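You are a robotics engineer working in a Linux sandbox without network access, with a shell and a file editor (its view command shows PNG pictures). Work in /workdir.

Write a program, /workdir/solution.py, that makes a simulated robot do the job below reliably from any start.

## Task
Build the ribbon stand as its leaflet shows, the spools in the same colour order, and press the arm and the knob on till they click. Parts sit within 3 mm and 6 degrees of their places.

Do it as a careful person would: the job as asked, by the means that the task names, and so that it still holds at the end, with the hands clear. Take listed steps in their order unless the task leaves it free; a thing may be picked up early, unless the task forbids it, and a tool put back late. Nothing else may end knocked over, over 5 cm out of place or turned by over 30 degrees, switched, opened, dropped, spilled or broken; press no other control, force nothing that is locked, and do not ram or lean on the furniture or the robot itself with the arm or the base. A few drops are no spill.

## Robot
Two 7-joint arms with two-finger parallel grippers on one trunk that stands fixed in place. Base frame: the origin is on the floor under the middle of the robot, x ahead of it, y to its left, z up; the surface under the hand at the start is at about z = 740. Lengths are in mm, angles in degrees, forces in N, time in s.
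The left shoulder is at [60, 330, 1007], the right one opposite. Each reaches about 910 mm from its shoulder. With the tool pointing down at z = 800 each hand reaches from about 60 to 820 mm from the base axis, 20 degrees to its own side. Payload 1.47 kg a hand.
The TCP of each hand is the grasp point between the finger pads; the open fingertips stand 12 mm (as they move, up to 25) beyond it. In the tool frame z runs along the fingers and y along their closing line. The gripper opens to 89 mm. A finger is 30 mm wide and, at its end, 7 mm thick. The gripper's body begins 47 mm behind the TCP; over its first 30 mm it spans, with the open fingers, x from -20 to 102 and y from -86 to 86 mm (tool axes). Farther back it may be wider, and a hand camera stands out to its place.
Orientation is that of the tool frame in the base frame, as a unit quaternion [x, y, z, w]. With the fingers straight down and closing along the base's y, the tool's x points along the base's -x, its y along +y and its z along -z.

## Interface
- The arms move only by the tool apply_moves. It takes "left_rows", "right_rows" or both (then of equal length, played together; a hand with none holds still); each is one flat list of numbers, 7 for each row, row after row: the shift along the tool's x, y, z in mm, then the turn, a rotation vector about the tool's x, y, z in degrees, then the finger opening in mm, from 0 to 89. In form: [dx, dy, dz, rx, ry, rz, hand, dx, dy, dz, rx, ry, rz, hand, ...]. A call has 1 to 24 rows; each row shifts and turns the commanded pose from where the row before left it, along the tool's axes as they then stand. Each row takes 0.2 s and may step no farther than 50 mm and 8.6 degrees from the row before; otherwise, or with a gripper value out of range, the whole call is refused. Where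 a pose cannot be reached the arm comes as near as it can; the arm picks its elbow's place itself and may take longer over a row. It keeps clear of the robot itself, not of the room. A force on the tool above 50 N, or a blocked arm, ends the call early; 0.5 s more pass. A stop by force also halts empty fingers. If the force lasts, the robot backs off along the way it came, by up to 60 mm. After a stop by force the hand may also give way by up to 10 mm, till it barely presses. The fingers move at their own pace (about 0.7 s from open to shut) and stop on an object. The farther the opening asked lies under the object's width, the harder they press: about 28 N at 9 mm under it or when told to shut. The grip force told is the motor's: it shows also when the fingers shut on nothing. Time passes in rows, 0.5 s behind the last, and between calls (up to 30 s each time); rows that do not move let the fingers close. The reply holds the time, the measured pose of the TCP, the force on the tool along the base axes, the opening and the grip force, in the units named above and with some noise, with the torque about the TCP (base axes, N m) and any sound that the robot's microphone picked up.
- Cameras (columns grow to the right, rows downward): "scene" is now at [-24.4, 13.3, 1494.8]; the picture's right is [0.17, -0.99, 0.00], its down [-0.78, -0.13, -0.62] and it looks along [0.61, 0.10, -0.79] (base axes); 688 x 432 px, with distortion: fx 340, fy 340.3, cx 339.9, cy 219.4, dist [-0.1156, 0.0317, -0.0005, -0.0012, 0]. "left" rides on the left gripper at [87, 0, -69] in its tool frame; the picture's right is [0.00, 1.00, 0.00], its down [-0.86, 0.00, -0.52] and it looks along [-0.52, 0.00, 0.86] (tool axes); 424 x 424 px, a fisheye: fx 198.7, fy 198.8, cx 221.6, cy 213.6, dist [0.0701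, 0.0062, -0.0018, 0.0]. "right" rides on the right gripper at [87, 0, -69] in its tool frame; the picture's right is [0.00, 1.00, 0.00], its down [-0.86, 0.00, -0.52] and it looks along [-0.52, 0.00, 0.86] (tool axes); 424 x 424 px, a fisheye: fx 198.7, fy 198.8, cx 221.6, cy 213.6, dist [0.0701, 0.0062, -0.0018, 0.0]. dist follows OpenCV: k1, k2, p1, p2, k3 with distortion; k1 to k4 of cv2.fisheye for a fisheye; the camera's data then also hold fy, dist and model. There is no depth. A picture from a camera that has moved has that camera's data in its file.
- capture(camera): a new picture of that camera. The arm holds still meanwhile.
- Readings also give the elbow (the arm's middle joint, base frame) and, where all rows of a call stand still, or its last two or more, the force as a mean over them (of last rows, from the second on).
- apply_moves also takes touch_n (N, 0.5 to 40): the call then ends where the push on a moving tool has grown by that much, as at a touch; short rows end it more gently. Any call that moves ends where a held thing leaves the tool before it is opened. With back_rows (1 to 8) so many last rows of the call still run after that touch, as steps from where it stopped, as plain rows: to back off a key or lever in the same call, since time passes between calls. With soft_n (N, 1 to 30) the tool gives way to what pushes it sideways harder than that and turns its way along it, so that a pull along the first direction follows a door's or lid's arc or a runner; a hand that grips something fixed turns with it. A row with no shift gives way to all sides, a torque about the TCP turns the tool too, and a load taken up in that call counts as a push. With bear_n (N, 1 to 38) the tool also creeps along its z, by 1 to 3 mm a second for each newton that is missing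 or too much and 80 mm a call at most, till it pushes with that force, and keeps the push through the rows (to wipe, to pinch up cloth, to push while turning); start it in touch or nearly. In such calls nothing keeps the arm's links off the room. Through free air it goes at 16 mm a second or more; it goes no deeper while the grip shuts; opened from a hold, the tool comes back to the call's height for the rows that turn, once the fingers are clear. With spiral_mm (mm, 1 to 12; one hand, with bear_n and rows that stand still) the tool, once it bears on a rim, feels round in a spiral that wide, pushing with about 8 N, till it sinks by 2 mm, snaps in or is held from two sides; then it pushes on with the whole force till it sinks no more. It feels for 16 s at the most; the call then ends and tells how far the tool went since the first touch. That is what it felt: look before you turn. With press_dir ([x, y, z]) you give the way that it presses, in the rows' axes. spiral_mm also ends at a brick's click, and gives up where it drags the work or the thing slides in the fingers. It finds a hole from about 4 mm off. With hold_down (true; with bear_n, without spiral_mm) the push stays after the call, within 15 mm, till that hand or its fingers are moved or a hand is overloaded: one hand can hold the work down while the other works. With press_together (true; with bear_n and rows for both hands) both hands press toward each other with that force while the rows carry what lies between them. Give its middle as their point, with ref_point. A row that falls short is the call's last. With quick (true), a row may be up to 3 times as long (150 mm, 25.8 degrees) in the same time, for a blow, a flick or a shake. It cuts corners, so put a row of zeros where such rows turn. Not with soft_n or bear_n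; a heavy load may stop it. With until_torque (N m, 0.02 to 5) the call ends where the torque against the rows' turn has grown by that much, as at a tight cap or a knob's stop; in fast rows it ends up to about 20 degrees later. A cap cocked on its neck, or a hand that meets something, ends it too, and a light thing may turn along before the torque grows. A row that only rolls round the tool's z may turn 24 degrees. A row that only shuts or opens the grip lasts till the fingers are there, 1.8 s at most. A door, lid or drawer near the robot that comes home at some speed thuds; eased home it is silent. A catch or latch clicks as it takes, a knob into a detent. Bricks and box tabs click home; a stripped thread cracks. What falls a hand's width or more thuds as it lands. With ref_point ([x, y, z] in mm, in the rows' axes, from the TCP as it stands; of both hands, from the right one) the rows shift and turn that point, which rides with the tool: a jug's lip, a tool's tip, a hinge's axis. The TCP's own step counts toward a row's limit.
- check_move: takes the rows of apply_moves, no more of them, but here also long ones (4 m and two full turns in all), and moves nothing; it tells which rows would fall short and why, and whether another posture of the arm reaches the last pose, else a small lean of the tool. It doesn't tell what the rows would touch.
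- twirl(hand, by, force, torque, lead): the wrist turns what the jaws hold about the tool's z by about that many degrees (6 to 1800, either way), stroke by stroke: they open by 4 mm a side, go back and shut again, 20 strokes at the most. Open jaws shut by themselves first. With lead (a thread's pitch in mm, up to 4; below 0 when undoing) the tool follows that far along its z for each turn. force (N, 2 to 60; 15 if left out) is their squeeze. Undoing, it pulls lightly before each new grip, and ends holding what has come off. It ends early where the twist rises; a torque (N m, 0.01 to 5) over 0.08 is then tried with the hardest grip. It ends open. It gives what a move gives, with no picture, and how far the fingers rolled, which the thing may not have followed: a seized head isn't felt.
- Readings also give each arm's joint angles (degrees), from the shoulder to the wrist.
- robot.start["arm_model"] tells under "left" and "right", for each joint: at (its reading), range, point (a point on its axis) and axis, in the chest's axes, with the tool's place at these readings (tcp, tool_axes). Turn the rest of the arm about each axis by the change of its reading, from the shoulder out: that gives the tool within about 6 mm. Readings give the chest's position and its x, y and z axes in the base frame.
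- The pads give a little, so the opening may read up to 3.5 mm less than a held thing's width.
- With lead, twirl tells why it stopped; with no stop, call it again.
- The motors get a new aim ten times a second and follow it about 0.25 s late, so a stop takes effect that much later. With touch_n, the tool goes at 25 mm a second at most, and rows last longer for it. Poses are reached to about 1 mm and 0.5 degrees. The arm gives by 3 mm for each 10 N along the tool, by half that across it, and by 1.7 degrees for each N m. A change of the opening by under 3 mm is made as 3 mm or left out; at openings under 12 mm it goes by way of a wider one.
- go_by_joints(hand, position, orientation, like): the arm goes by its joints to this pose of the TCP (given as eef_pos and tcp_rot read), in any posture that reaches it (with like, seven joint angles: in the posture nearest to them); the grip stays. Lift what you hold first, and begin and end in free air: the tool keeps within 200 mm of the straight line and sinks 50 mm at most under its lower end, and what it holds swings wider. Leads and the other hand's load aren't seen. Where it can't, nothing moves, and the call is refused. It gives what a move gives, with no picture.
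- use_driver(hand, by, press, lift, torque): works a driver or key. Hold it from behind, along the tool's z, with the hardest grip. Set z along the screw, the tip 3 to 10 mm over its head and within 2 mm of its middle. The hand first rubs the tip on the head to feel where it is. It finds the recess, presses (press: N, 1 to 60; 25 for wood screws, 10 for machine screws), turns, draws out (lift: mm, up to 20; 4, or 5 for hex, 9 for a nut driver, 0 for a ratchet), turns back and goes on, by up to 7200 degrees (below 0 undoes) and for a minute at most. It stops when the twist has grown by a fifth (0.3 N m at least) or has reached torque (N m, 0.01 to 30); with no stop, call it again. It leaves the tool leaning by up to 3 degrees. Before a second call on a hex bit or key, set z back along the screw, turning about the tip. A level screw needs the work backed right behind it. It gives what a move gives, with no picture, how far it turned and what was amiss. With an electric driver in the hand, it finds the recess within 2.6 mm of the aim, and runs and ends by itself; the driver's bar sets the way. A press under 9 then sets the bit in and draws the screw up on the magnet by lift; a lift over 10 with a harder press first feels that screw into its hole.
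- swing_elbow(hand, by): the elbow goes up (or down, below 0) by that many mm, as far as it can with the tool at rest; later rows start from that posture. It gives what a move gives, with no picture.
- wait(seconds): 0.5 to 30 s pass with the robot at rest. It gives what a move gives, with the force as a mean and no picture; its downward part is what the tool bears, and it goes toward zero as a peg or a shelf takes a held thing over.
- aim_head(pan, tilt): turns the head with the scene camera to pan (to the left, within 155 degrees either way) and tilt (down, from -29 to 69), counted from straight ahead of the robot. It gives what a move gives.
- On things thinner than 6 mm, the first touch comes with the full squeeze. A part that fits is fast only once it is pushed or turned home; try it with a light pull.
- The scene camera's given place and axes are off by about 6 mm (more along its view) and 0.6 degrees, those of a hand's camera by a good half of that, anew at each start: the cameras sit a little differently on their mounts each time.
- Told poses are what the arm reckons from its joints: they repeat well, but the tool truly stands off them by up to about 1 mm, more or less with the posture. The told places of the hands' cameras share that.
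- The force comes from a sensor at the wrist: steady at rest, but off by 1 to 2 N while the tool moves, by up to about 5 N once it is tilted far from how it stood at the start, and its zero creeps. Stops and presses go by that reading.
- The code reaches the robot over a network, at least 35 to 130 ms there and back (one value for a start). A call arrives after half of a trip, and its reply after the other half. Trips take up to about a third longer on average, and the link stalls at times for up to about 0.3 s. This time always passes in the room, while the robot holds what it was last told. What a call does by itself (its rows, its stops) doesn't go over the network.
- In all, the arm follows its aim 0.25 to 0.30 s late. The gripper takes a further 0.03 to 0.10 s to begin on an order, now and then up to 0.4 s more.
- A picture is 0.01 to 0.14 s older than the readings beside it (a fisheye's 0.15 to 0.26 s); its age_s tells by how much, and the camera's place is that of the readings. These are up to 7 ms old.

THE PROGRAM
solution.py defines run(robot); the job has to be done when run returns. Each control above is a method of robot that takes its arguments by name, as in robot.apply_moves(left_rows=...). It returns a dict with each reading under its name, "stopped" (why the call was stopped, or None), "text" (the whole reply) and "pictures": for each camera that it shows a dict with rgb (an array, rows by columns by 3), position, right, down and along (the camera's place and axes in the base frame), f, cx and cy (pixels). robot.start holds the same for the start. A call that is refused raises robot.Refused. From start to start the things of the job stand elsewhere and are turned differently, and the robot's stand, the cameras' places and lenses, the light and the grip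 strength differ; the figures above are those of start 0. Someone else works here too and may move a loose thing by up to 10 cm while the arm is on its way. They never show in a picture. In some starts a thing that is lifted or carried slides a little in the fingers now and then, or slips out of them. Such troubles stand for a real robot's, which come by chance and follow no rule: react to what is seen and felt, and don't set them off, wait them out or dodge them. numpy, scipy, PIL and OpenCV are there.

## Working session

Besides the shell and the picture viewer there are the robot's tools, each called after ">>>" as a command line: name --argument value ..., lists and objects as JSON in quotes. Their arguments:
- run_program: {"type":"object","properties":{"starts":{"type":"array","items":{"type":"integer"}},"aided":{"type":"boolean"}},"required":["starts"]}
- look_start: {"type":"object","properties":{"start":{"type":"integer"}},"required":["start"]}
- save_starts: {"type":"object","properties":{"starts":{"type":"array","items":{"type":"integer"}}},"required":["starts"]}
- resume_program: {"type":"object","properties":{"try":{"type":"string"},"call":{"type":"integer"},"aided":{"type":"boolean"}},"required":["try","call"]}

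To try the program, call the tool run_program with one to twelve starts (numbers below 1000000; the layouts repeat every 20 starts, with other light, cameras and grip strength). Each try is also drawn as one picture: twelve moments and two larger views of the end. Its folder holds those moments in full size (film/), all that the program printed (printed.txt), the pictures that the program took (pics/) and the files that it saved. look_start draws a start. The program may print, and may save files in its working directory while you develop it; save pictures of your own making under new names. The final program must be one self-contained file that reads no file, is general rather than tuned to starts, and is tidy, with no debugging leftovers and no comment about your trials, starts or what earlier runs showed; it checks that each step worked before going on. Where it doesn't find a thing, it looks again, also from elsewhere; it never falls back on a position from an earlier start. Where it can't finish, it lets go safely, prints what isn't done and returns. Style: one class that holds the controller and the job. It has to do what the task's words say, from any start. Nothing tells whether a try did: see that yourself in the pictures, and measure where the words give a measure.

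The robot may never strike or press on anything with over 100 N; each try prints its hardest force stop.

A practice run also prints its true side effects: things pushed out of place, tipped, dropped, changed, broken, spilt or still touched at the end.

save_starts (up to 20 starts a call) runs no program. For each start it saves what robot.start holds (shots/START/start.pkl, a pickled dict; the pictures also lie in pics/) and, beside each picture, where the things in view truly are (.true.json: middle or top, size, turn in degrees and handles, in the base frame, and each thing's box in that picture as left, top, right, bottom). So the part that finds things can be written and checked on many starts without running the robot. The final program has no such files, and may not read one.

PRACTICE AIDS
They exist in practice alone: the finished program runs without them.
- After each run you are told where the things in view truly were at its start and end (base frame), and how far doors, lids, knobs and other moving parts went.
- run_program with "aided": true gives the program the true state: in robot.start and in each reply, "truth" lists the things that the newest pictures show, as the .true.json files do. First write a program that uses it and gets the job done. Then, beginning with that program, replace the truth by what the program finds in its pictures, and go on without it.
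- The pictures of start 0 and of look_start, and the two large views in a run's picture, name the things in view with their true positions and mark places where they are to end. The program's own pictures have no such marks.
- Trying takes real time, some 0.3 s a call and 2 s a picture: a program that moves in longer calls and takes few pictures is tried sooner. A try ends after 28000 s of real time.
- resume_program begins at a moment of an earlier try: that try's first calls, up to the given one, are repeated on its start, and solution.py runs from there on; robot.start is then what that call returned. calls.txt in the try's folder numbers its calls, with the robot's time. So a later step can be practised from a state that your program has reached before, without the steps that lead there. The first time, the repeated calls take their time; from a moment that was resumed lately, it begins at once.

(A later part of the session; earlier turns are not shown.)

```bash
cd /workdir && ls dev dev/src && wc -l dev/src/*.py && cat dev/build.sh dev/debug.py
```

```text
dev:
L
build.sh
colours.py
debug.py
ed.py
exp.py
layouts.py
lib0.py
lib1.py
mkexp.py
off.py
replay.py
show.py
src
t1.py
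t2.py
t3.py
t4.py
t5.py
t6.py
t7.py
util.py

dev/src:
a_geometry.py
b_motion.py
c_vision.py
d_finding.py
e_handling.py
f_job.py
  245 dev/src/a_geometry.py
  238 dev/src/b_motion.py
  172 dev/src/c_vision.py
  169 dev/src/d_finding.py
  152 dev/src/e_handling.py
  325 dev/src/f_job.py
 1301 total
#!/bin/bash
cd /workdir; cat dev/src/*.py > solution.py
[ "$1" = final ] || cat dev/debug.py >> solution.py
python3 -c "import solution" && wc -l solution.py; rm -rf __pycache__


# ---- development wrapper (not part of the final program)
import pickle as _pickle, traceback as _tb, time as _time, sys as _sys
def _slim(r):
    r={k:v for k,v in r.items() if k!='text' or r.get('stopped') or 'time_s' not in r}
    r['pictures']={c:{k:v for k,v in p.items() if k!='rgb'} for c,p in r.get('pictures',{}).items()}
    return r
class _Rec:
    def __init__(s, robot):
        s.robot=robot; s.start=robot.start; s.Refused=robot.Refused; s.calls=[]; s.n=0; s.truth=None
    def __getattr__(s, name):
        def f(**kw):
            s.n+=1
            try: r=getattr(s.robot,name)(**kw)
            except s.Refused as e:
                _log('REFUSED',name,str(e)[:200]); s.calls.append((name,kw,str(e))); raise
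            s.calls.append((name,kw,_slim(r)))
            if name=='capture': s.truth=r.get('truth')
            if r.get('stopped') or r.get('heard'): _log('  !',name,str(r.get('stopped'))[:130],r.get('heard'),r.get('left_eef_pos'),r.get('left_width'))
            if name=='check_move' and 'fall short' in r['text'] and any('fall short' in k for k in r): _log('  check:',r['text'][:160].replace('\n',' '))
            return r
        return f
_LOG=[]; _R=[None]; _FITS=[]
def _f(x):
    if isinstance(x,np.ndarray) and x.shape==(4,4): return f'{x[:3,3].round(1).tolist()}/{np.round(tool_angles(x)).tolist()}'
    if isinstance(x,np.ndarray): return str(x.round(2).tolist())
    if isinstance(x,(float,np.floating)): return f'{x:.2f}'
    if callable(x) or isinstance(x,Record) or isinstance(x,list) and x and isinstance(x[0],Record): return '.'
    return str(x)
def _log(*a): _LOG.append(f'{_R[0].n:4d} '+' '.join(map(_f,a)))
import builtins as _b
def print(*a): _log('PRINT',*a); _b.print(*a)
def _wrap(name,before=None,after=None):
    if not hasattr(RibbonStand,name): return
    orig=getattr(RibbonStand,name)
    def g(self,*a,**k):
        c=before(self,*a,**k) if before else None
        r=orig(self,*a,**k)
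        if after: after(self,r,c,*a,**k)
        return r
    setattr(RibbonStand,name,g)
_TN={'plinth':'stand plinth','upright':'stand upright','arm':'stand arm','knob':'stand knob','rest':'dowel rest'}
def _err(self,name,frame):
    c=[(norm(self.middle(name,frame)-t['centre']),i) for i,t in enumerate(_R[0].truth or []) if _TN.get(name,'spool') in t['name']]
    if not c: return ''
    t=_R[0].truth[min(c)[1]]
    return f"{name} err{(self.middle(name,frame)-t['centre']).round(1).tolist()}t{t['tilt']}"
for _n in ('build','engage','press','move_part','unbrace','go_home','set_down','recover','roll_over','survey','look_around'):
    _wrap(_n,lambda self,*a,_n=_n,**k:_log('==' if _n=='build' else ' ',_n,*a,'t',self.state['time_s']))
_wrap('travel',lambda self,goal,hand='left',**k:_time.process_time(),lambda self,r,c,goal,hand='left',**k:_log('    travel',hand[0],goal,np.round(self.state[hand+'_joint angles']).astype(int),_time.process_time()-c))
_wrap('make_view',None,lambda self,r,c,*a:setattr(r,'n',_R[0].n))
def _fit(self,r,c,views,shape,guess,slack,reaches=None,pivot=None,in_hand=False,blockers=()):
    who=_sys._getframe(2).f_code.co_name
    if who not in('search','calibrate'): _FITS.append((who,views,shape,r,in_hand,blockers,self.mount))
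_wrap('fit',None,_fit)
_wrap('calibrate',None,lambda self,r,c,*a:_log('  mount',(inv(self.told_mount)@self.mount)[:3,3],turn_of(inv(self.told_mount)@self.mount),self.table,self.order,*[_err(self,n,f) for n,f in self.parts.items()]))
_wrap('relocate',None,lambda self,r,c,name,view:_log('  relocate',name,'moved',r,'sup',_FITS[-1][3][1],_err(self,name,self.parts[name])))
_wrap('pick',None,lambda self,r,c,name,ch:_log('  picked',name,r.choice,r.cost,'w',self.width(),'sup',_FITS[-2][3][1],_FITS[-1][3][1],self.in_hand[:3,3],_err(self,name,self.tool()@self.in_hand)))
_wrap('measure_held',lambda self,*a:self.in_hand,lambda self,r,c,*a:_log('  held',(inv(c)@self.in_hand)[:3,3],turn_of(inv(c)@self.in_hand),'sup',_FITS[-2][3][1],_FITS[-1][3][1],'w',self.width(),_err(self,self.held,self.tool()@self.in_hand)))
_wrap('measure_stand',lambda self,*a,**k:dict(self.parts),lambda self,r,c,*a,**k:_log('  stand sup',r,'moved',self.middle(self.done[-1])-self.middle(self.done[-1],c[self.done[-1]]),'lean',-np.degrees(np.arcsin(self.parts[self.done[-1]][2,2])),*[_err(self,n,self.parts[n]) for n in dict.fromkeys(self.done[:3]+self.done[-1:])]))
_wrap('brace',None,lambda self,r,c:r and _log('  braced',self.tool('right'),self.force('right')))
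_wrap('feed',None,lambda self,r,c,name,aside,*a:_log('  feed',r,aside,(inv(self.seat(name))@self.tool()@self.in_hand)[:3,3],self.force()))
_wrap('take_in',None,lambda self,r,c,reply:reply.get('heard') and _log('  force',self.force(),self.force('right')))
_wrap('confirm',None,lambda self,r,c,name:_log('  confirm',name,'sup',_FITS[-1][3][1],(inv(self.parts[name])@_FITS[-1][3][0])[:3,3]))
def run(robot):
    r=_R[0]=_Rec(robot); job=_R.append(RibbonStand(r)) or _R[-1]
    try: job.run()
    except Exception as e: _log(_tb.format_exc()[-700:]); print('CRASH',repr(e))
    finally:
        if not globals().get('_REPLAY'):
            open('log.txt','w').write('\n'.join(_LOG)+'\n'); _pickle.dump((_slim(robot.start),r.calls),open('rec.pkl','wb'))
        print('done',job.done,'calls',r.n,'cpu',round(_time.process_time()))
```

```bash
cd /workdir && cat dev/src/a_geometry.py dev/src/b_motion.py
```

```text
"""Builds the ribbon stand: upright, arm, five spools in the leaflet's order, knob.

The left hand looks, carries and fits; the right hand backs the upright against
the pushes. Parts are found by fitting edge models to the left hand's pictures.
Lengths are in mm, angles in degrees, forces in N; poses are 4x4 matrices.
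"""
from functools import lru_cache
from itertools import product
from types import SimpleNamespace as Record

import cv2
import numpy as np
from numpy.linalg import inv, norm
from scipy import ndimage
from scipy.optimize import linear_sum_assignment
from scipy.spatial import ConvexHull
from scipy.spatial.transform import Rotation

UP = np.array([0.0, 0.0, 1.0])


def unit(v):
    v = np.asarray(v, float)
    return v / (norm(v, axis=-1, keepdims=True) + 1e-12)


def wrap(angle):
    return (angle + 180.0) % 360.0 - 180.0


def bearing(v):
    return np.degrees(np.arctan2(v[1], v[0]))


def between(a, b):
    """The angle between two directions."""
    return np.degrees(np.arccos(np.clip(unit(a) @ unit(b), -1, 1)))


def pose(rotation=np.eye(3), position=(0, 0, 0)):
    result = np.eye(4)
    result[:3, :3] = rotation
    result[:3, 3] = position
    return result


def shift(x, y, z):
    return pose(position=(x, y, z))


def turn(x, y, z):
    """A turn by a rotation vector."""
    return pose(cv2.Rodrigues(np.radians([float(x), float(y), float(z)]))[0])


def turn_of(frame):
    return Rotation.from_matrix(frame[:3, :3]).as_rotvec(degrees=True)


def apply(frame, points):
    return np.asarray(points, float) @ frame[:3, :3].T + frame[:3, 3]


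def tool_pose(point, heading, tilt, at=(0, 0, 0)):
    """The tool with its own point `at` on `point` and its closing line level.

    The camera's side faces `heading`; a positive tilt raises the camera.
    """
    (a, c), (b, s) = np.cos(np.radians([heading, tilt])), np.sin(np.radians([heading, tilt]))
    rotation = np.array([[a * c, b, a * s], [b * c, -a, b * s], [s, 0, -c]])
    return pose(rotation, np.asarray(point, float) - rotation @ np.asarray(at, float))


def tool_angles(tool):
    """Heading and tilt of a tool pose."""
    heading = bearing(tool[:3, 1]) + 90
    ahead = turn(0, 0, heading)[:3, 0]
    return wrap(heading), np.degrees(np.arctan2(tool[:3, 2] @ ahead, -tool[2, 2]))


def improve(misses, x, weight, spreads):
    """One robust least-squares step for unknowns that are expected within 1 of zero."""
    miss = misses(x)
    slope = np.column_stack([(misses(x + 0.01 * axis) - miss) / 0.01 for axis in np.eye(len(x))])
    step = np.zeros(len(x))
    for spread in spreads:
        trust = weight / (1 + ((miss + slope @ step) / spread) ** 2) ** 1.5
        step = -np.linalg.solve(slope.T @ (trust[:, None] * slope) + np.eye(len(x)), slope.T @ (trust * miss) + x)
    return x + step


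def ring(radius, z, count=48):
    angles = np.linspace(0, 2 * np.pi, count, endpoint=False)
    return np.column_stack([radius * np.cos(angles), radius * np.sin(angles), np.full(count, float(z))])


def lathe(*profile):
    """Corners of a round body, from (radius, z) pairs."""
    return np.vstack([ring(radius, z) for radius, z in profile])


def lattice(xs, ys, zs):
    return np.stack(np.meshgrid(xs, ys, zs, indexing="ij"), -1).reshape(-1, 3).astype(float)


def rectangle(x0, x1, y0, y1, z):
    return np.array([[x0, y0, z], [x1, y0, z], [x1, y1, z], [x0, y1, z]], float)


def skin(bodies, spacing):
    """Points about a spacing apart over the faces of convex bodies, corners first."""
    weights = lattice(range(13), range(13), [0]) / 12
    weights[:, 2] = 1 - weights.sum(1)
    faces = [(weights[weights[:, 2] >= 0] @ body[ConvexHull(body).simplices]).reshape(-1, 3) for body in bodies]
    points = np.vstack([np.empty((0, 3)), *bodies, *faces])
    return points[np.unique((points / spacing).round(), axis=0, return_index=True)[1]]


def model(bodies, outlines=(), spacing=2.5):
    """Edge samples of convex bodies and of (polygon, normal) outlines on their faces."""
    edges, solids = [], []
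    for corners in bodies:
        hull = ConvexHull(corners)
        normals = hull.equations[:, :3]
        solids.append(np.unique(hull.equations.round(5), axis=0))
        for face, neighbours in enumerate(hull.neighbors):
            for k, other in enumerate(neighbours):
                cosine = normals[face] @ normals[other]
                if face < other and cosine < 0.99999:
                    a, b = corners[np.delete(hull.simplices[face], k)]
                    edges.append((a, b, normals[face], normals[other], cosine < 0.5))
    for polygon, normal in outlines:
        edges += [(a, b, normal, normal, True) for a, b in zip(polygon, np.roll(polygon, 1, 0))]
    rows = []
    for a, b, first, second, sharp in edges:
        count = max(1, round(norm(b - a) / spacing))
        rows += [np.r_[a + (b - a) * (k + 0.5) / count, (b - a) / count, first, second, sharp] for k in range(count)]
    rows = np.array(rows)
    return Record(points=rows[:, :3], steps=rows[:, 3:6], first=rows[:, 6:9], second=rows[:, 9:12],
                  sharp=rows[:, 12] > 0, solids=solids, bodies=bodies, outlines=outlines,
                  skin=skin(bodies, 18), middle=(rows[:, :3].min(0) + rows[:, :3].max(0)) / 2)


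def joined(*placed):
    """One model from (model, pose) pairs."""
    return model([apply(frame, body) for part, frame in placed for body in part.bodies],
                 [(apply(frame, polygon), frame[:3, :3] @ normal)
                  for part, frame in placed for polygon, normal in part.outlines])


def behind(solids, eye, points):
    """Which points the convex solids hide from the eye."""
    hidden = np.zeros(len(points), bool)
    for planes in solids:
        start = planes[:, :3] @ eye + planes[:, 3] + 0.25
        rate = (points - eye) @ planes[:, :3].T + 1e-12
        crossing = -start / rate
        entry = np.where(rate < 0, crossing, 0).max(1)
        hidden |= np.maximum(entry, 0) < np.minimum(np.where(rate > 0, crossing, 1).min(1), 1)
    return hidden


def fingertip(opening):
    """How far the fingertips stand beyond the TCP."""
    return np.sqrt(55.0 ** 2 - (opening / 2 - 9.0) ** 2) - 30.0


def finger_bodies(opening):
    """Corners of both pads and their links, in the tool frame."""
    tip, half = fingertip(opening), opening / 2
    pad = np.vstack([lattice((-15, 15), (half, half + 7.5), [tip]),
                     lattice((-15, 15), (half, half + 10), [tip - 40]),
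                     lattice((-9, 9), [half + 22], [tip - 48])])
    link = np.vstack([lattice((-13, 13), (half + 3, half + 27), [tip - 42]),
                      lattice((-19, 19), (half + 3, half + 42), [tip - 68]),
                      lattice((-19, 19), (14, 56), [-85])])
    return [body * [1, side, 1] for body in (pad, link) for side in (1, -1)]


def hand_bodies(opening):
    """Corners of the fingers, the gripper's body, the camera and the last link, in the tool frame."""
    return [*finger_bodies(opening),
            np.vstack([lattice((-20, 20), (-54, 54), [-47]), lattice((-38, 38), (-50, 50), (-115, -150))]),
            np.vstack([lattice((68, 104), (-22, 22), (-58, -100)), lattice((38, 80), (-22, 22), [-150])]),
            lathe((46, -150), (46, -285))[::6]]


@lru_cache(None)
def hand_skin(opening):
    bodies = hand_bodies(opening)
    return np.vstack([skin(bodies[:2], 14), skin(bodies[2:4], 22), skin(bodies[4:], 32)])


WRIST = 72 * unit(lattice((-1, 0, 1), (-1, 0, 1), (-1, 0)))

# The plinth's x runs from the socket to the far end. The other parts share the
# axes of the finished stand: z along the arm, x up; their seats lie on that axis.
HUES = {"red": 25, "yellow": 79, "green": 138, "blue": 242, "purple": 305}
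SPOOL = model([lathe((28, 0), (28, 20))],
              [(ring(radius, z), side * UP) for radius in (7.5, 16.2) for z, side in ((0, -1), (20, 1))])
MODELS = {
    "plinth": model([np.vstack([lathe((6, 0), (6, 28))[::3] + corner for corner in rectangle(-89, 89, -39, 39, 0)])],
                    [(rectangle(-76.5, -53.5, -22.5, 22.5, 28), UP)], spacing=3.5),
    "upright": model([np.vstack([lathe((22, -22), (22, 0)), lattice([-88], (-22, 22), (-22, 0))])],
                     [(ring(6.3, 0), UP)]),
    "arm": model([lathe((5, -16), (6, -15), (6, 0)), lathe((10, 0), (10, 5)),
                  lathe((6, 5), (6, 110)), lathe((4, 110), (4, 119.2), (3.3, 120))]),
    "knob": model([lathe((13, 0), (13, 15), (11, 17.5), (6, 19.4), (1, 20))]),
    "rest": model([lattice((-50, 50), (-20, 20), (0, 4))]
                  + [lattice((x - 4, x + 4), (y - 3, y + 3), (4, 21)) for x in (-42, 42) for y in (-10, 10)]),
    **{colour: SPOOL for colour in HUES},
}
UPRIGHT_ON_PLINTH = pose([[0, 0, 1], [0, -1, 0], [1, 0, 0]], (-54, 0, 96))
ARM_ON_REST = pose([[0, 0, 1], [0, -1, 0], [1, 0, 0]], (-58, 0, 20))
SOCKET, TENON, SHOULDER, TIP = 20.0, 16.0, 110.0, 120.0
FIRST_SPOOL, SPOOL_PITCH, SPOOL_SAG = 5.5, 20.5, 1.2
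ARM_WITH_REST = joined((MODELS["arm"], np.eye(4)), (MODELS["rest"], inv(ARM_ON_REST)))

# The ways in which a loose part can lie, the usual one first, each with the turn that brings it onto itself.
ON_SIDE = pose(ARM_ON_REST[:3, :3])
LYING = {
    "plinth": [(np.eye(4), 360)],
    "upright": [(shift(33, 0, 22), 360), (shift(33, 0, 0) @ turn(180, 0, 0), 360),
                (shift(33, -11, 22) @ turn(90, 0, 0), 360), (shift(33, 11, 22) @ turn(-90, 0, 0), 360)],
    "arm": [(ARM_ON_REST, 360), (shift(-52, 0, 10.2) @ turn(0, 2.2, 0) @ ON_SIDE, 360)],
    "knob": [(np.eye(4), 1), (shift(-9, 0, 13) @ ON_SIDE, 360), (shift(0, 0, 20) @ turn(180, 0, 0), 1)],
    **{colour: [(np.eye(4), 1), (shift(-10, 0, 28) @ ON_SIDE, 180)] for colour in HUES},
}
# Points at which a part shows its colour, with its range of hue, least saturation and highest log brightness.
PATCHES = {
    "plinth": (lattice(range(-35, 85, 15), (-25, 0, 25), [22]), (0, 360), 0.0, -0.05),
    "upright": (lattice(range(-58, -15, 8), (-10, 0, 10), [-8]), (30, 95), 0.1, 0.5),
    "arm": (lattice([0], [0], range(10, 105, 5)), (30, 95), 0.1, 0.5),
    "knob": (np.vstack([ring(3, 10, 6), ring(7, 10, 12)]), (-20, 85), 0.1, -0.3),
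    **{colour: (ring(22, 17, 24), (hue - 28, hue + 28), 0.1, 0.5) for colour, hue in HUES.items()},
}
GRIP_POINTS = {"plinth": (-85.75, 0, 23), "upright": (-36, 0, -11), "arm": (0, 0, 56), "knob": (0, 0, 9),
               **{colour: (0, 0, 10) for colour in HUES}}
ON_TABLE = (5, 5, 0.1, 0.1, 0.1, 5)

# The leaflet's frame lies on its foot line under the "from above" panel, x toward its back.
LEAFLET_LEAN, LEAFLET_LEFT, LEAFLET_TOP = 27.0, 338.0, 268.0
PANEL_ON_LEAFLET = turn(0, LEAFLET_LEAN, 0) @ pose([[0, 0, -1], [-1, 0, 0], [0, 1, 0]], (0, 0, 48))
STRIPES = -27.8 + 14.8 * np.arange(5)
PANEL = model([], [(rectangle(-68, 68, -33, 33, 0), UP), (rectangle(-35, 39, -20, 20, 0), UP)])

# The map of heights: its corner, cell size and cell count, and the gaps that it tells apart.
MAP_CORNER, MAP_CELL, MAP_SIZE = np.array([60.0, -630.0]), 3.0, (320, 480)
GAPS = (3, 6, 12, 18, 30)
CLUTTER_HEIGHT, CHAIR_HEIGHT = 66.0, 185.0
PARKED = tool_pose((380, -400, 1050), 100, 0)
LOOKOUTS = [tool_pose(point, 0, 25) for point in ((440, 370, 1030), (440, 170, 1030), (420, 0, 1030))]
HOVER, BRACE_OPENING = 70.0, 18.0
EASY = 4.5
BLOCKED, GRIP_PUSH, FIRM_PUSH = 3.0, 19.0, 43.0
TRIALS = [(0, 0), (0, 0), (-1.4, 0), (1.4, 0), (0, 1.4), (0, -1.4), (-2.6, 0), (2.6, 0)]


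class RibbonStand:
    """The controller and the job. A step that goes wrong raises RuntimeError."""

    def __init__(self, robot):
        self.robot = robot
        self.state = robot.start
        self.opening = {"left": 89.0, "right": 89.0}
        self.shoulder = {hand: np.add(robot.start["chest position"], robot.start["arm_model"][hand]["point"][0])
                         for hand in self.opening}
        self.told_mount = inv(self.tool()) @ self.camera_pose(robot.start["pictures"]["left"])
        self.mount = self.told_mount
        self.table = 740.0
        self.cells = lattice(*(MAP_CORNER[k] + MAP_CELL * np.arange(MAP_SIZE[k]) for k in (0, 1)), [self.table])
        self.surroundings = np.full(MAP_SIZE, CHAIR_HEIGHT, np.float32)
        self.bare = np.zeros(MAP_SIZE, bool)
        self.leaflet = None
        self.parts = {}
        self.order = []
        self.done = []
        self.held = None
        self.in_hand = None
        self.held_width = 0.0
        self.braced = False
        self.clicked = False

    # ------------------------------------------------------------------ moving

    def tool(self, hand="left"):
        return pose(Rotation.from_quat(self.state[f"{hand}_tcp_rot"]).as_matrix(), self.state[f"{hand}_eef_pos"])

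    def width(self):
        return self.state["left_width"]

    def force(self, hand="left"):
        return np.array(self.state.get(f"{hand}_mean force", self.state[f"{hand}_ft_force"]))

    def rows(self, hand, poses):
        steps = inv(poses[:-1]) @ poses[1:]
        return [float(value) for step in steps for value in (*step[:3, 3], *turn_of(step), self.opening[hand])]

    def take_in(self, reply):
        self.state = reply
        self.clicked |= "snap" in str(reply.get("heard"))
        if self.held and self.width() < 0.7 * self.held_width:
            name, self.held = self.held, None
            del self.parts[name]
            raise RuntimeError(f"the {name} slipped out of the fingers")

    def play(self, paths, **options):
        """Moves the hands through their lists of poses; tells whether they got to the end."""
        for first in range(0, max(map(len, paths.values())) - 1, 24):
            rows = {f"{hand}_rows": self.rows(hand, np.array(path[first:first + 25])) for hand, path in paths.items()}
            self.take_in(self.robot.apply_moves(**rows, **options))
            if self.state["stopped"]:
                return False
        return True

    def pause(self):
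        self.take_in(self.robot.wait(seconds=0.5))

    def grip(self, opening, hand="left"):
        if opening != self.opening[hand]:
            self.opening[hand] = opening
            self.play({hand: [self.tool(hand)] * 2})

    def slide(self, goal, hand="left", step=20.0, **options):
        """Moves a hand in a straight line; tells whether nothing stopped it."""
        start = self.tool(hand)
        way, spin = goal[:3, 3] - start[:3, 3], turn_of(inv(start) @ goal)
        count = int(max(norm(way) / step, norm(spin) / 6)) + 1
        path = [shift(*(way * t)) @ start @ turn(*(spin * t)) for t in np.linspace(0, 1, count + 1)]
        return self.play({hand: path}, **options)

    def advance(self, way, hand="left", **options):
        return self.slide(shift(*way) @ self.tool(hand), hand, **options)

    def settle(self, goal, hand="left"):
        """Brings a hand that is near a pose exactly onto it."""
        for _ in range(5):
            miss = inv(self.tool(hand)) @ goal
            if norm(miss[:3, 3]) < 0.35 and norm(turn_of(miss)) < 0.25:
                break
            self.slide(goal, hand, step=12.0)

    def travel(self, goal, hand="left", ignore=()):
        """Moves a hand to a pose by the best way that keeps clear of all known things."""
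        for path in self.routes(goal, hand, ignore)[:8]:
            if self.reachable(path, hand):
                if not self.play({hand: path}):
                    raise RuntimeError(f"the {hand} hand met something on its way")
                miss = inv(self.tool(hand)) @ goal
                if norm(miss[:3, 3]) < 12 and norm(turn_of(miss)) < 5:
                    return
                break
        raise RuntimeError(f"the {hand} hand found no way to {goal[:3, 3].round()}")

    def reachable(self, path, hand):
        picks = np.unique(np.linspace(0, len(path) - 1, 25).round().astype(int))
        reply = self.robot.check_move(**{f"{hand}_rows": self.rows(hand, np.array(path)[picks])})
        return not any("would fall short" in key for key in reply)

    def go_home(self):
        """Lifts the left hand and brings its arm into an easy posture above the table."""
        self.advance(UP * max(0.0, self.table + 200 - self.tool()[2, 3]), touch_n=12.0)
        try:
            self.travel(LOOKOUTS[0])
        except RuntimeError:
            home = tool_pose((430, 330, 1130), 0, 0)
            self.advance((home[:3, 3] - self.tool()[:3, 3]) * [0.3, 0.3, 1])
            self.take_in(self.robot.go_by_joints(
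                hand="left", position=home[:3, 3].tolist(), like=[0, -20, 0, 110, 0, 90, 0],
                orientation=Rotation.from_matrix(home[:3, :3]).as_quat().tolist()))

    # ------------------------------------------------------------------ planning

    @staticmethod
    def cell_of(points):
        index = ((np.asarray(points)[..., :2] - MAP_CORNER) / MAP_CELL + 0.5).astype(np.int32)
        return np.clip(index[..., 0], 0, MAP_SIZE[0] - 1), np.clip(index[..., 1], 0, MAP_SIZE[1] - 1)

    @staticmethod
    def widen(image, radius):
        size = 2 * round(radius / MAP_CELL) + 1
        return cv2.dilate(image.astype(np.float32), cv2.getStructuringElement(cv2.MORPH_ELLIPSE, (size, size)))

    def footprint(self, points):
        corners = cv2.convexHull(np.column_stack(self.cell_of(points)[::-1]))
        return cv2.fillConvexPoly(np.zeros(MAP_SIZE, np.uint8), corners, 1) > 0

    def obstacles(self, hand="left", ignore=()):
        """Maps of the heights over the table that a hand must clear, widened by each of the gaps."""
        heights = self.surroundings.copy()
        bodies = [apply(frame, body) for name, frame in self.parts.items() if name not in (*ignore, self.held)
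                  for body in MODELS[name].bodies]
        if hand == "left" and self.braced:
            bodies += [apply(self.tool("right"), body) for body in hand_bodies(self.opening["right"])]
        for body in bodies:
            heights = np.maximum(heights, self.footprint(body) * (body[:, 2].max() - self.table))
        heights[heights <= 0] = -99
        return np.stack([self.widen(heights, gap) for gap in (0, *GAPS)], -1)

    def strain(self, hand, tools):
        """How awkward tool poses are for an arm with its elbow up, and where its wrist then is."""
        def angle(a, b, about):
            return np.abs(np.degrees(np.arctan2((np.cross(a, b) * about).sum(1), (a * b).sum(1))))

        x, z = tools[:, :3, 0], tools[:, :3, 2]
        flange = tools[:, :3, 3] - 247 * z - self.shoulder[hand]
        offset = unit(flange * [1, 1, 0])
        for _ in range(8):
            wrist = flange - 76 * offset
            span, out = norm(wrist, axis=1), unit(wrist * [1, 1, 0])
            fold = np.arccos(np.clip((span ** 2 + 351 ** 2 - 298 ** 2) / (2 * span * 351), -1, 1))
            pitch = (np.arcsin(wrist[:, 2] / span) - fold - np.radians(12.75))[:, None]
            forearm = out * np.cos(pitch) + UP * np.sin(pitch)
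            hinge = unit(np.cross(forearm, z))
            offset = unit(offset + np.cross(z, hinge))
        loads = np.maximum(0, [(span - 560) / 80, (250 - norm(wrist[:, :2], axis=1)) / 100,
                               (angle(np.cross(UP, out), hinge, forearm) - 70) / 65,
                               (45 - angle(forearm, z, hinge)) / 27, (angle(x, offset, z) - 115) / 55])
        return (loads ** 2).sum(0) + 100 * (loads > 1).any(0), wrist + self.shoulder[hand]

    def hand_points(self, opening, name=None, in_hand=None):
        """Points all over the hand and what it holds, in the tool frame."""
        points = hand_skin(round(opening))
        return points if name is None else np.vstack([points, apply(in_hand, MODELS[name].skin)])

    def gap(self, points, maps):
        """For each set of points, its least distance from the obstacles; below 0 where it hits one."""
        height = points[..., 2] - self.table
        over = height[..., None] - maps[self.cell_of(points)]
        return np.where(height.min(-1) < 0.5, -1, np.maximum(over, (-1, 0.5, *GAPS[:-1])).min((-1, -2)).clip(max=30))

    def rate(self, tools, points, maps, hand="left"):
        """The strain of tool poses and the gaps that they leave."""
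        tools = np.asarray(tools)
        strain, wrists = self.strain(hand, tools)
        placed = points @ tools[:, :3, :3].transpose(0, 2, 1) + tools[:, None, :3, 3]
        return strain, np.minimum(self.gap(placed, maps), self.gap(wrists[:, None] + WRIST, maps))

    def cost(self, tools, points, maps, hand="left"):
        """Below 100 for tool poses that can be taken; the lower, the easier and roomier."""
        strain, gap = self.rate(tools, points, maps, hand)
        return strain + np.where(gap > 0, 8 / (np.abs(gap) + 1), 100)

    def routes(self, goal, hand, ignore):
        """Clear ways from the hand's pose to a goal, the best first."""
        start = self.tool(hand)
        carried = (self.held, self.in_hand) if hand == "left" else ()
        points, maps = self.hand_points(self.state[f"{hand}_width"], *carried), self.obstacles(hand, ignore)
        first, last = (np.r_[tool[:3, 3], tool_angles(tool)] for tool in (start, goal))
        spin = wrap(last[3] - first[3])
        found = []
        for rise in (None, 0, 40, 90, 150, 220):
            for winding, pull, lean in product((spin, spin - np.copysign(360, spin)), (0, 0.4, 0.8), (1, 0)):
                if rise is None and (pull or not lean):
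                    continue
                stops = np.array([first, first, last, last])
                stops[2:, 3] = first[3] + winding
                if rise is not None:
                    stops[1:3, 2] = max(first[2], last[2]) + rise
                    stops[1:3, :2] += pull * (self.shoulder[hand][:2] * [1, 0.7] + [400, 0] - stops[1:3, :2])
                    stops[1:3, 4] *= lean
                pace = np.cumsum([0, *norm(np.diff(stops, axis=0) / [30, 30, 30, 6.5, 6.5], axis=1)])
                marks = np.linspace(0, pace[-1], int(pace[-1]) + 2)
                states = np.column_stack([np.interp(marks, pace, column) for column in stops.T])
                path = np.array([start, *(tool_pose(s[:3], s[3], s[4]) for s in states), goal])
                strain, gap = self.rate(path, points, maps, hand)
                wanted = np.minimum(18, np.minimum(gap[0] + 4 * marks, gap[-1] + 4 * marks[::-1]))
                leaving = np.cumprod(strain >= 100).sum()
                if (gap[2:-1] > 0).all() and (strain[min(leaving, 12):] < 100).all() and self.unwound(path, hand):
                    found.append((pace[-1] / 25 + strain[leaving:].max(initial=0)
                                  + np.maximum(wanted - gap[1:-1], 0).max() / 3, path))
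                    if rise is None and (gap[1:-1] >= wanted).all() and strain.max() < strain[[0, -1]].max() + 0.2:
                        if pace[-1] < 8:
                            return [path]
        return [path for _, path in sorted(found, key=lambda entry: entry[0])]

    def unwound(self, path, hand):
        """Whether a path keeps the hand's roll away from the last joint's stops."""
        out = path[:, :3, 3] - self.shoulder[hand]
        roll = np.degrees(np.unwrap(np.arctan2(path[:, 1, 1], path[:, 0, 1]) - np.arctan2(out[:, 1], out[:, 0]))) + 90
        joint = self.state[f"{hand}_joint angles"][6] * (1 if hand == "left" else -1)
        roll += 360 * round((joint - roll[0]) / 360)
        return abs(roll[-1]) < 180
```

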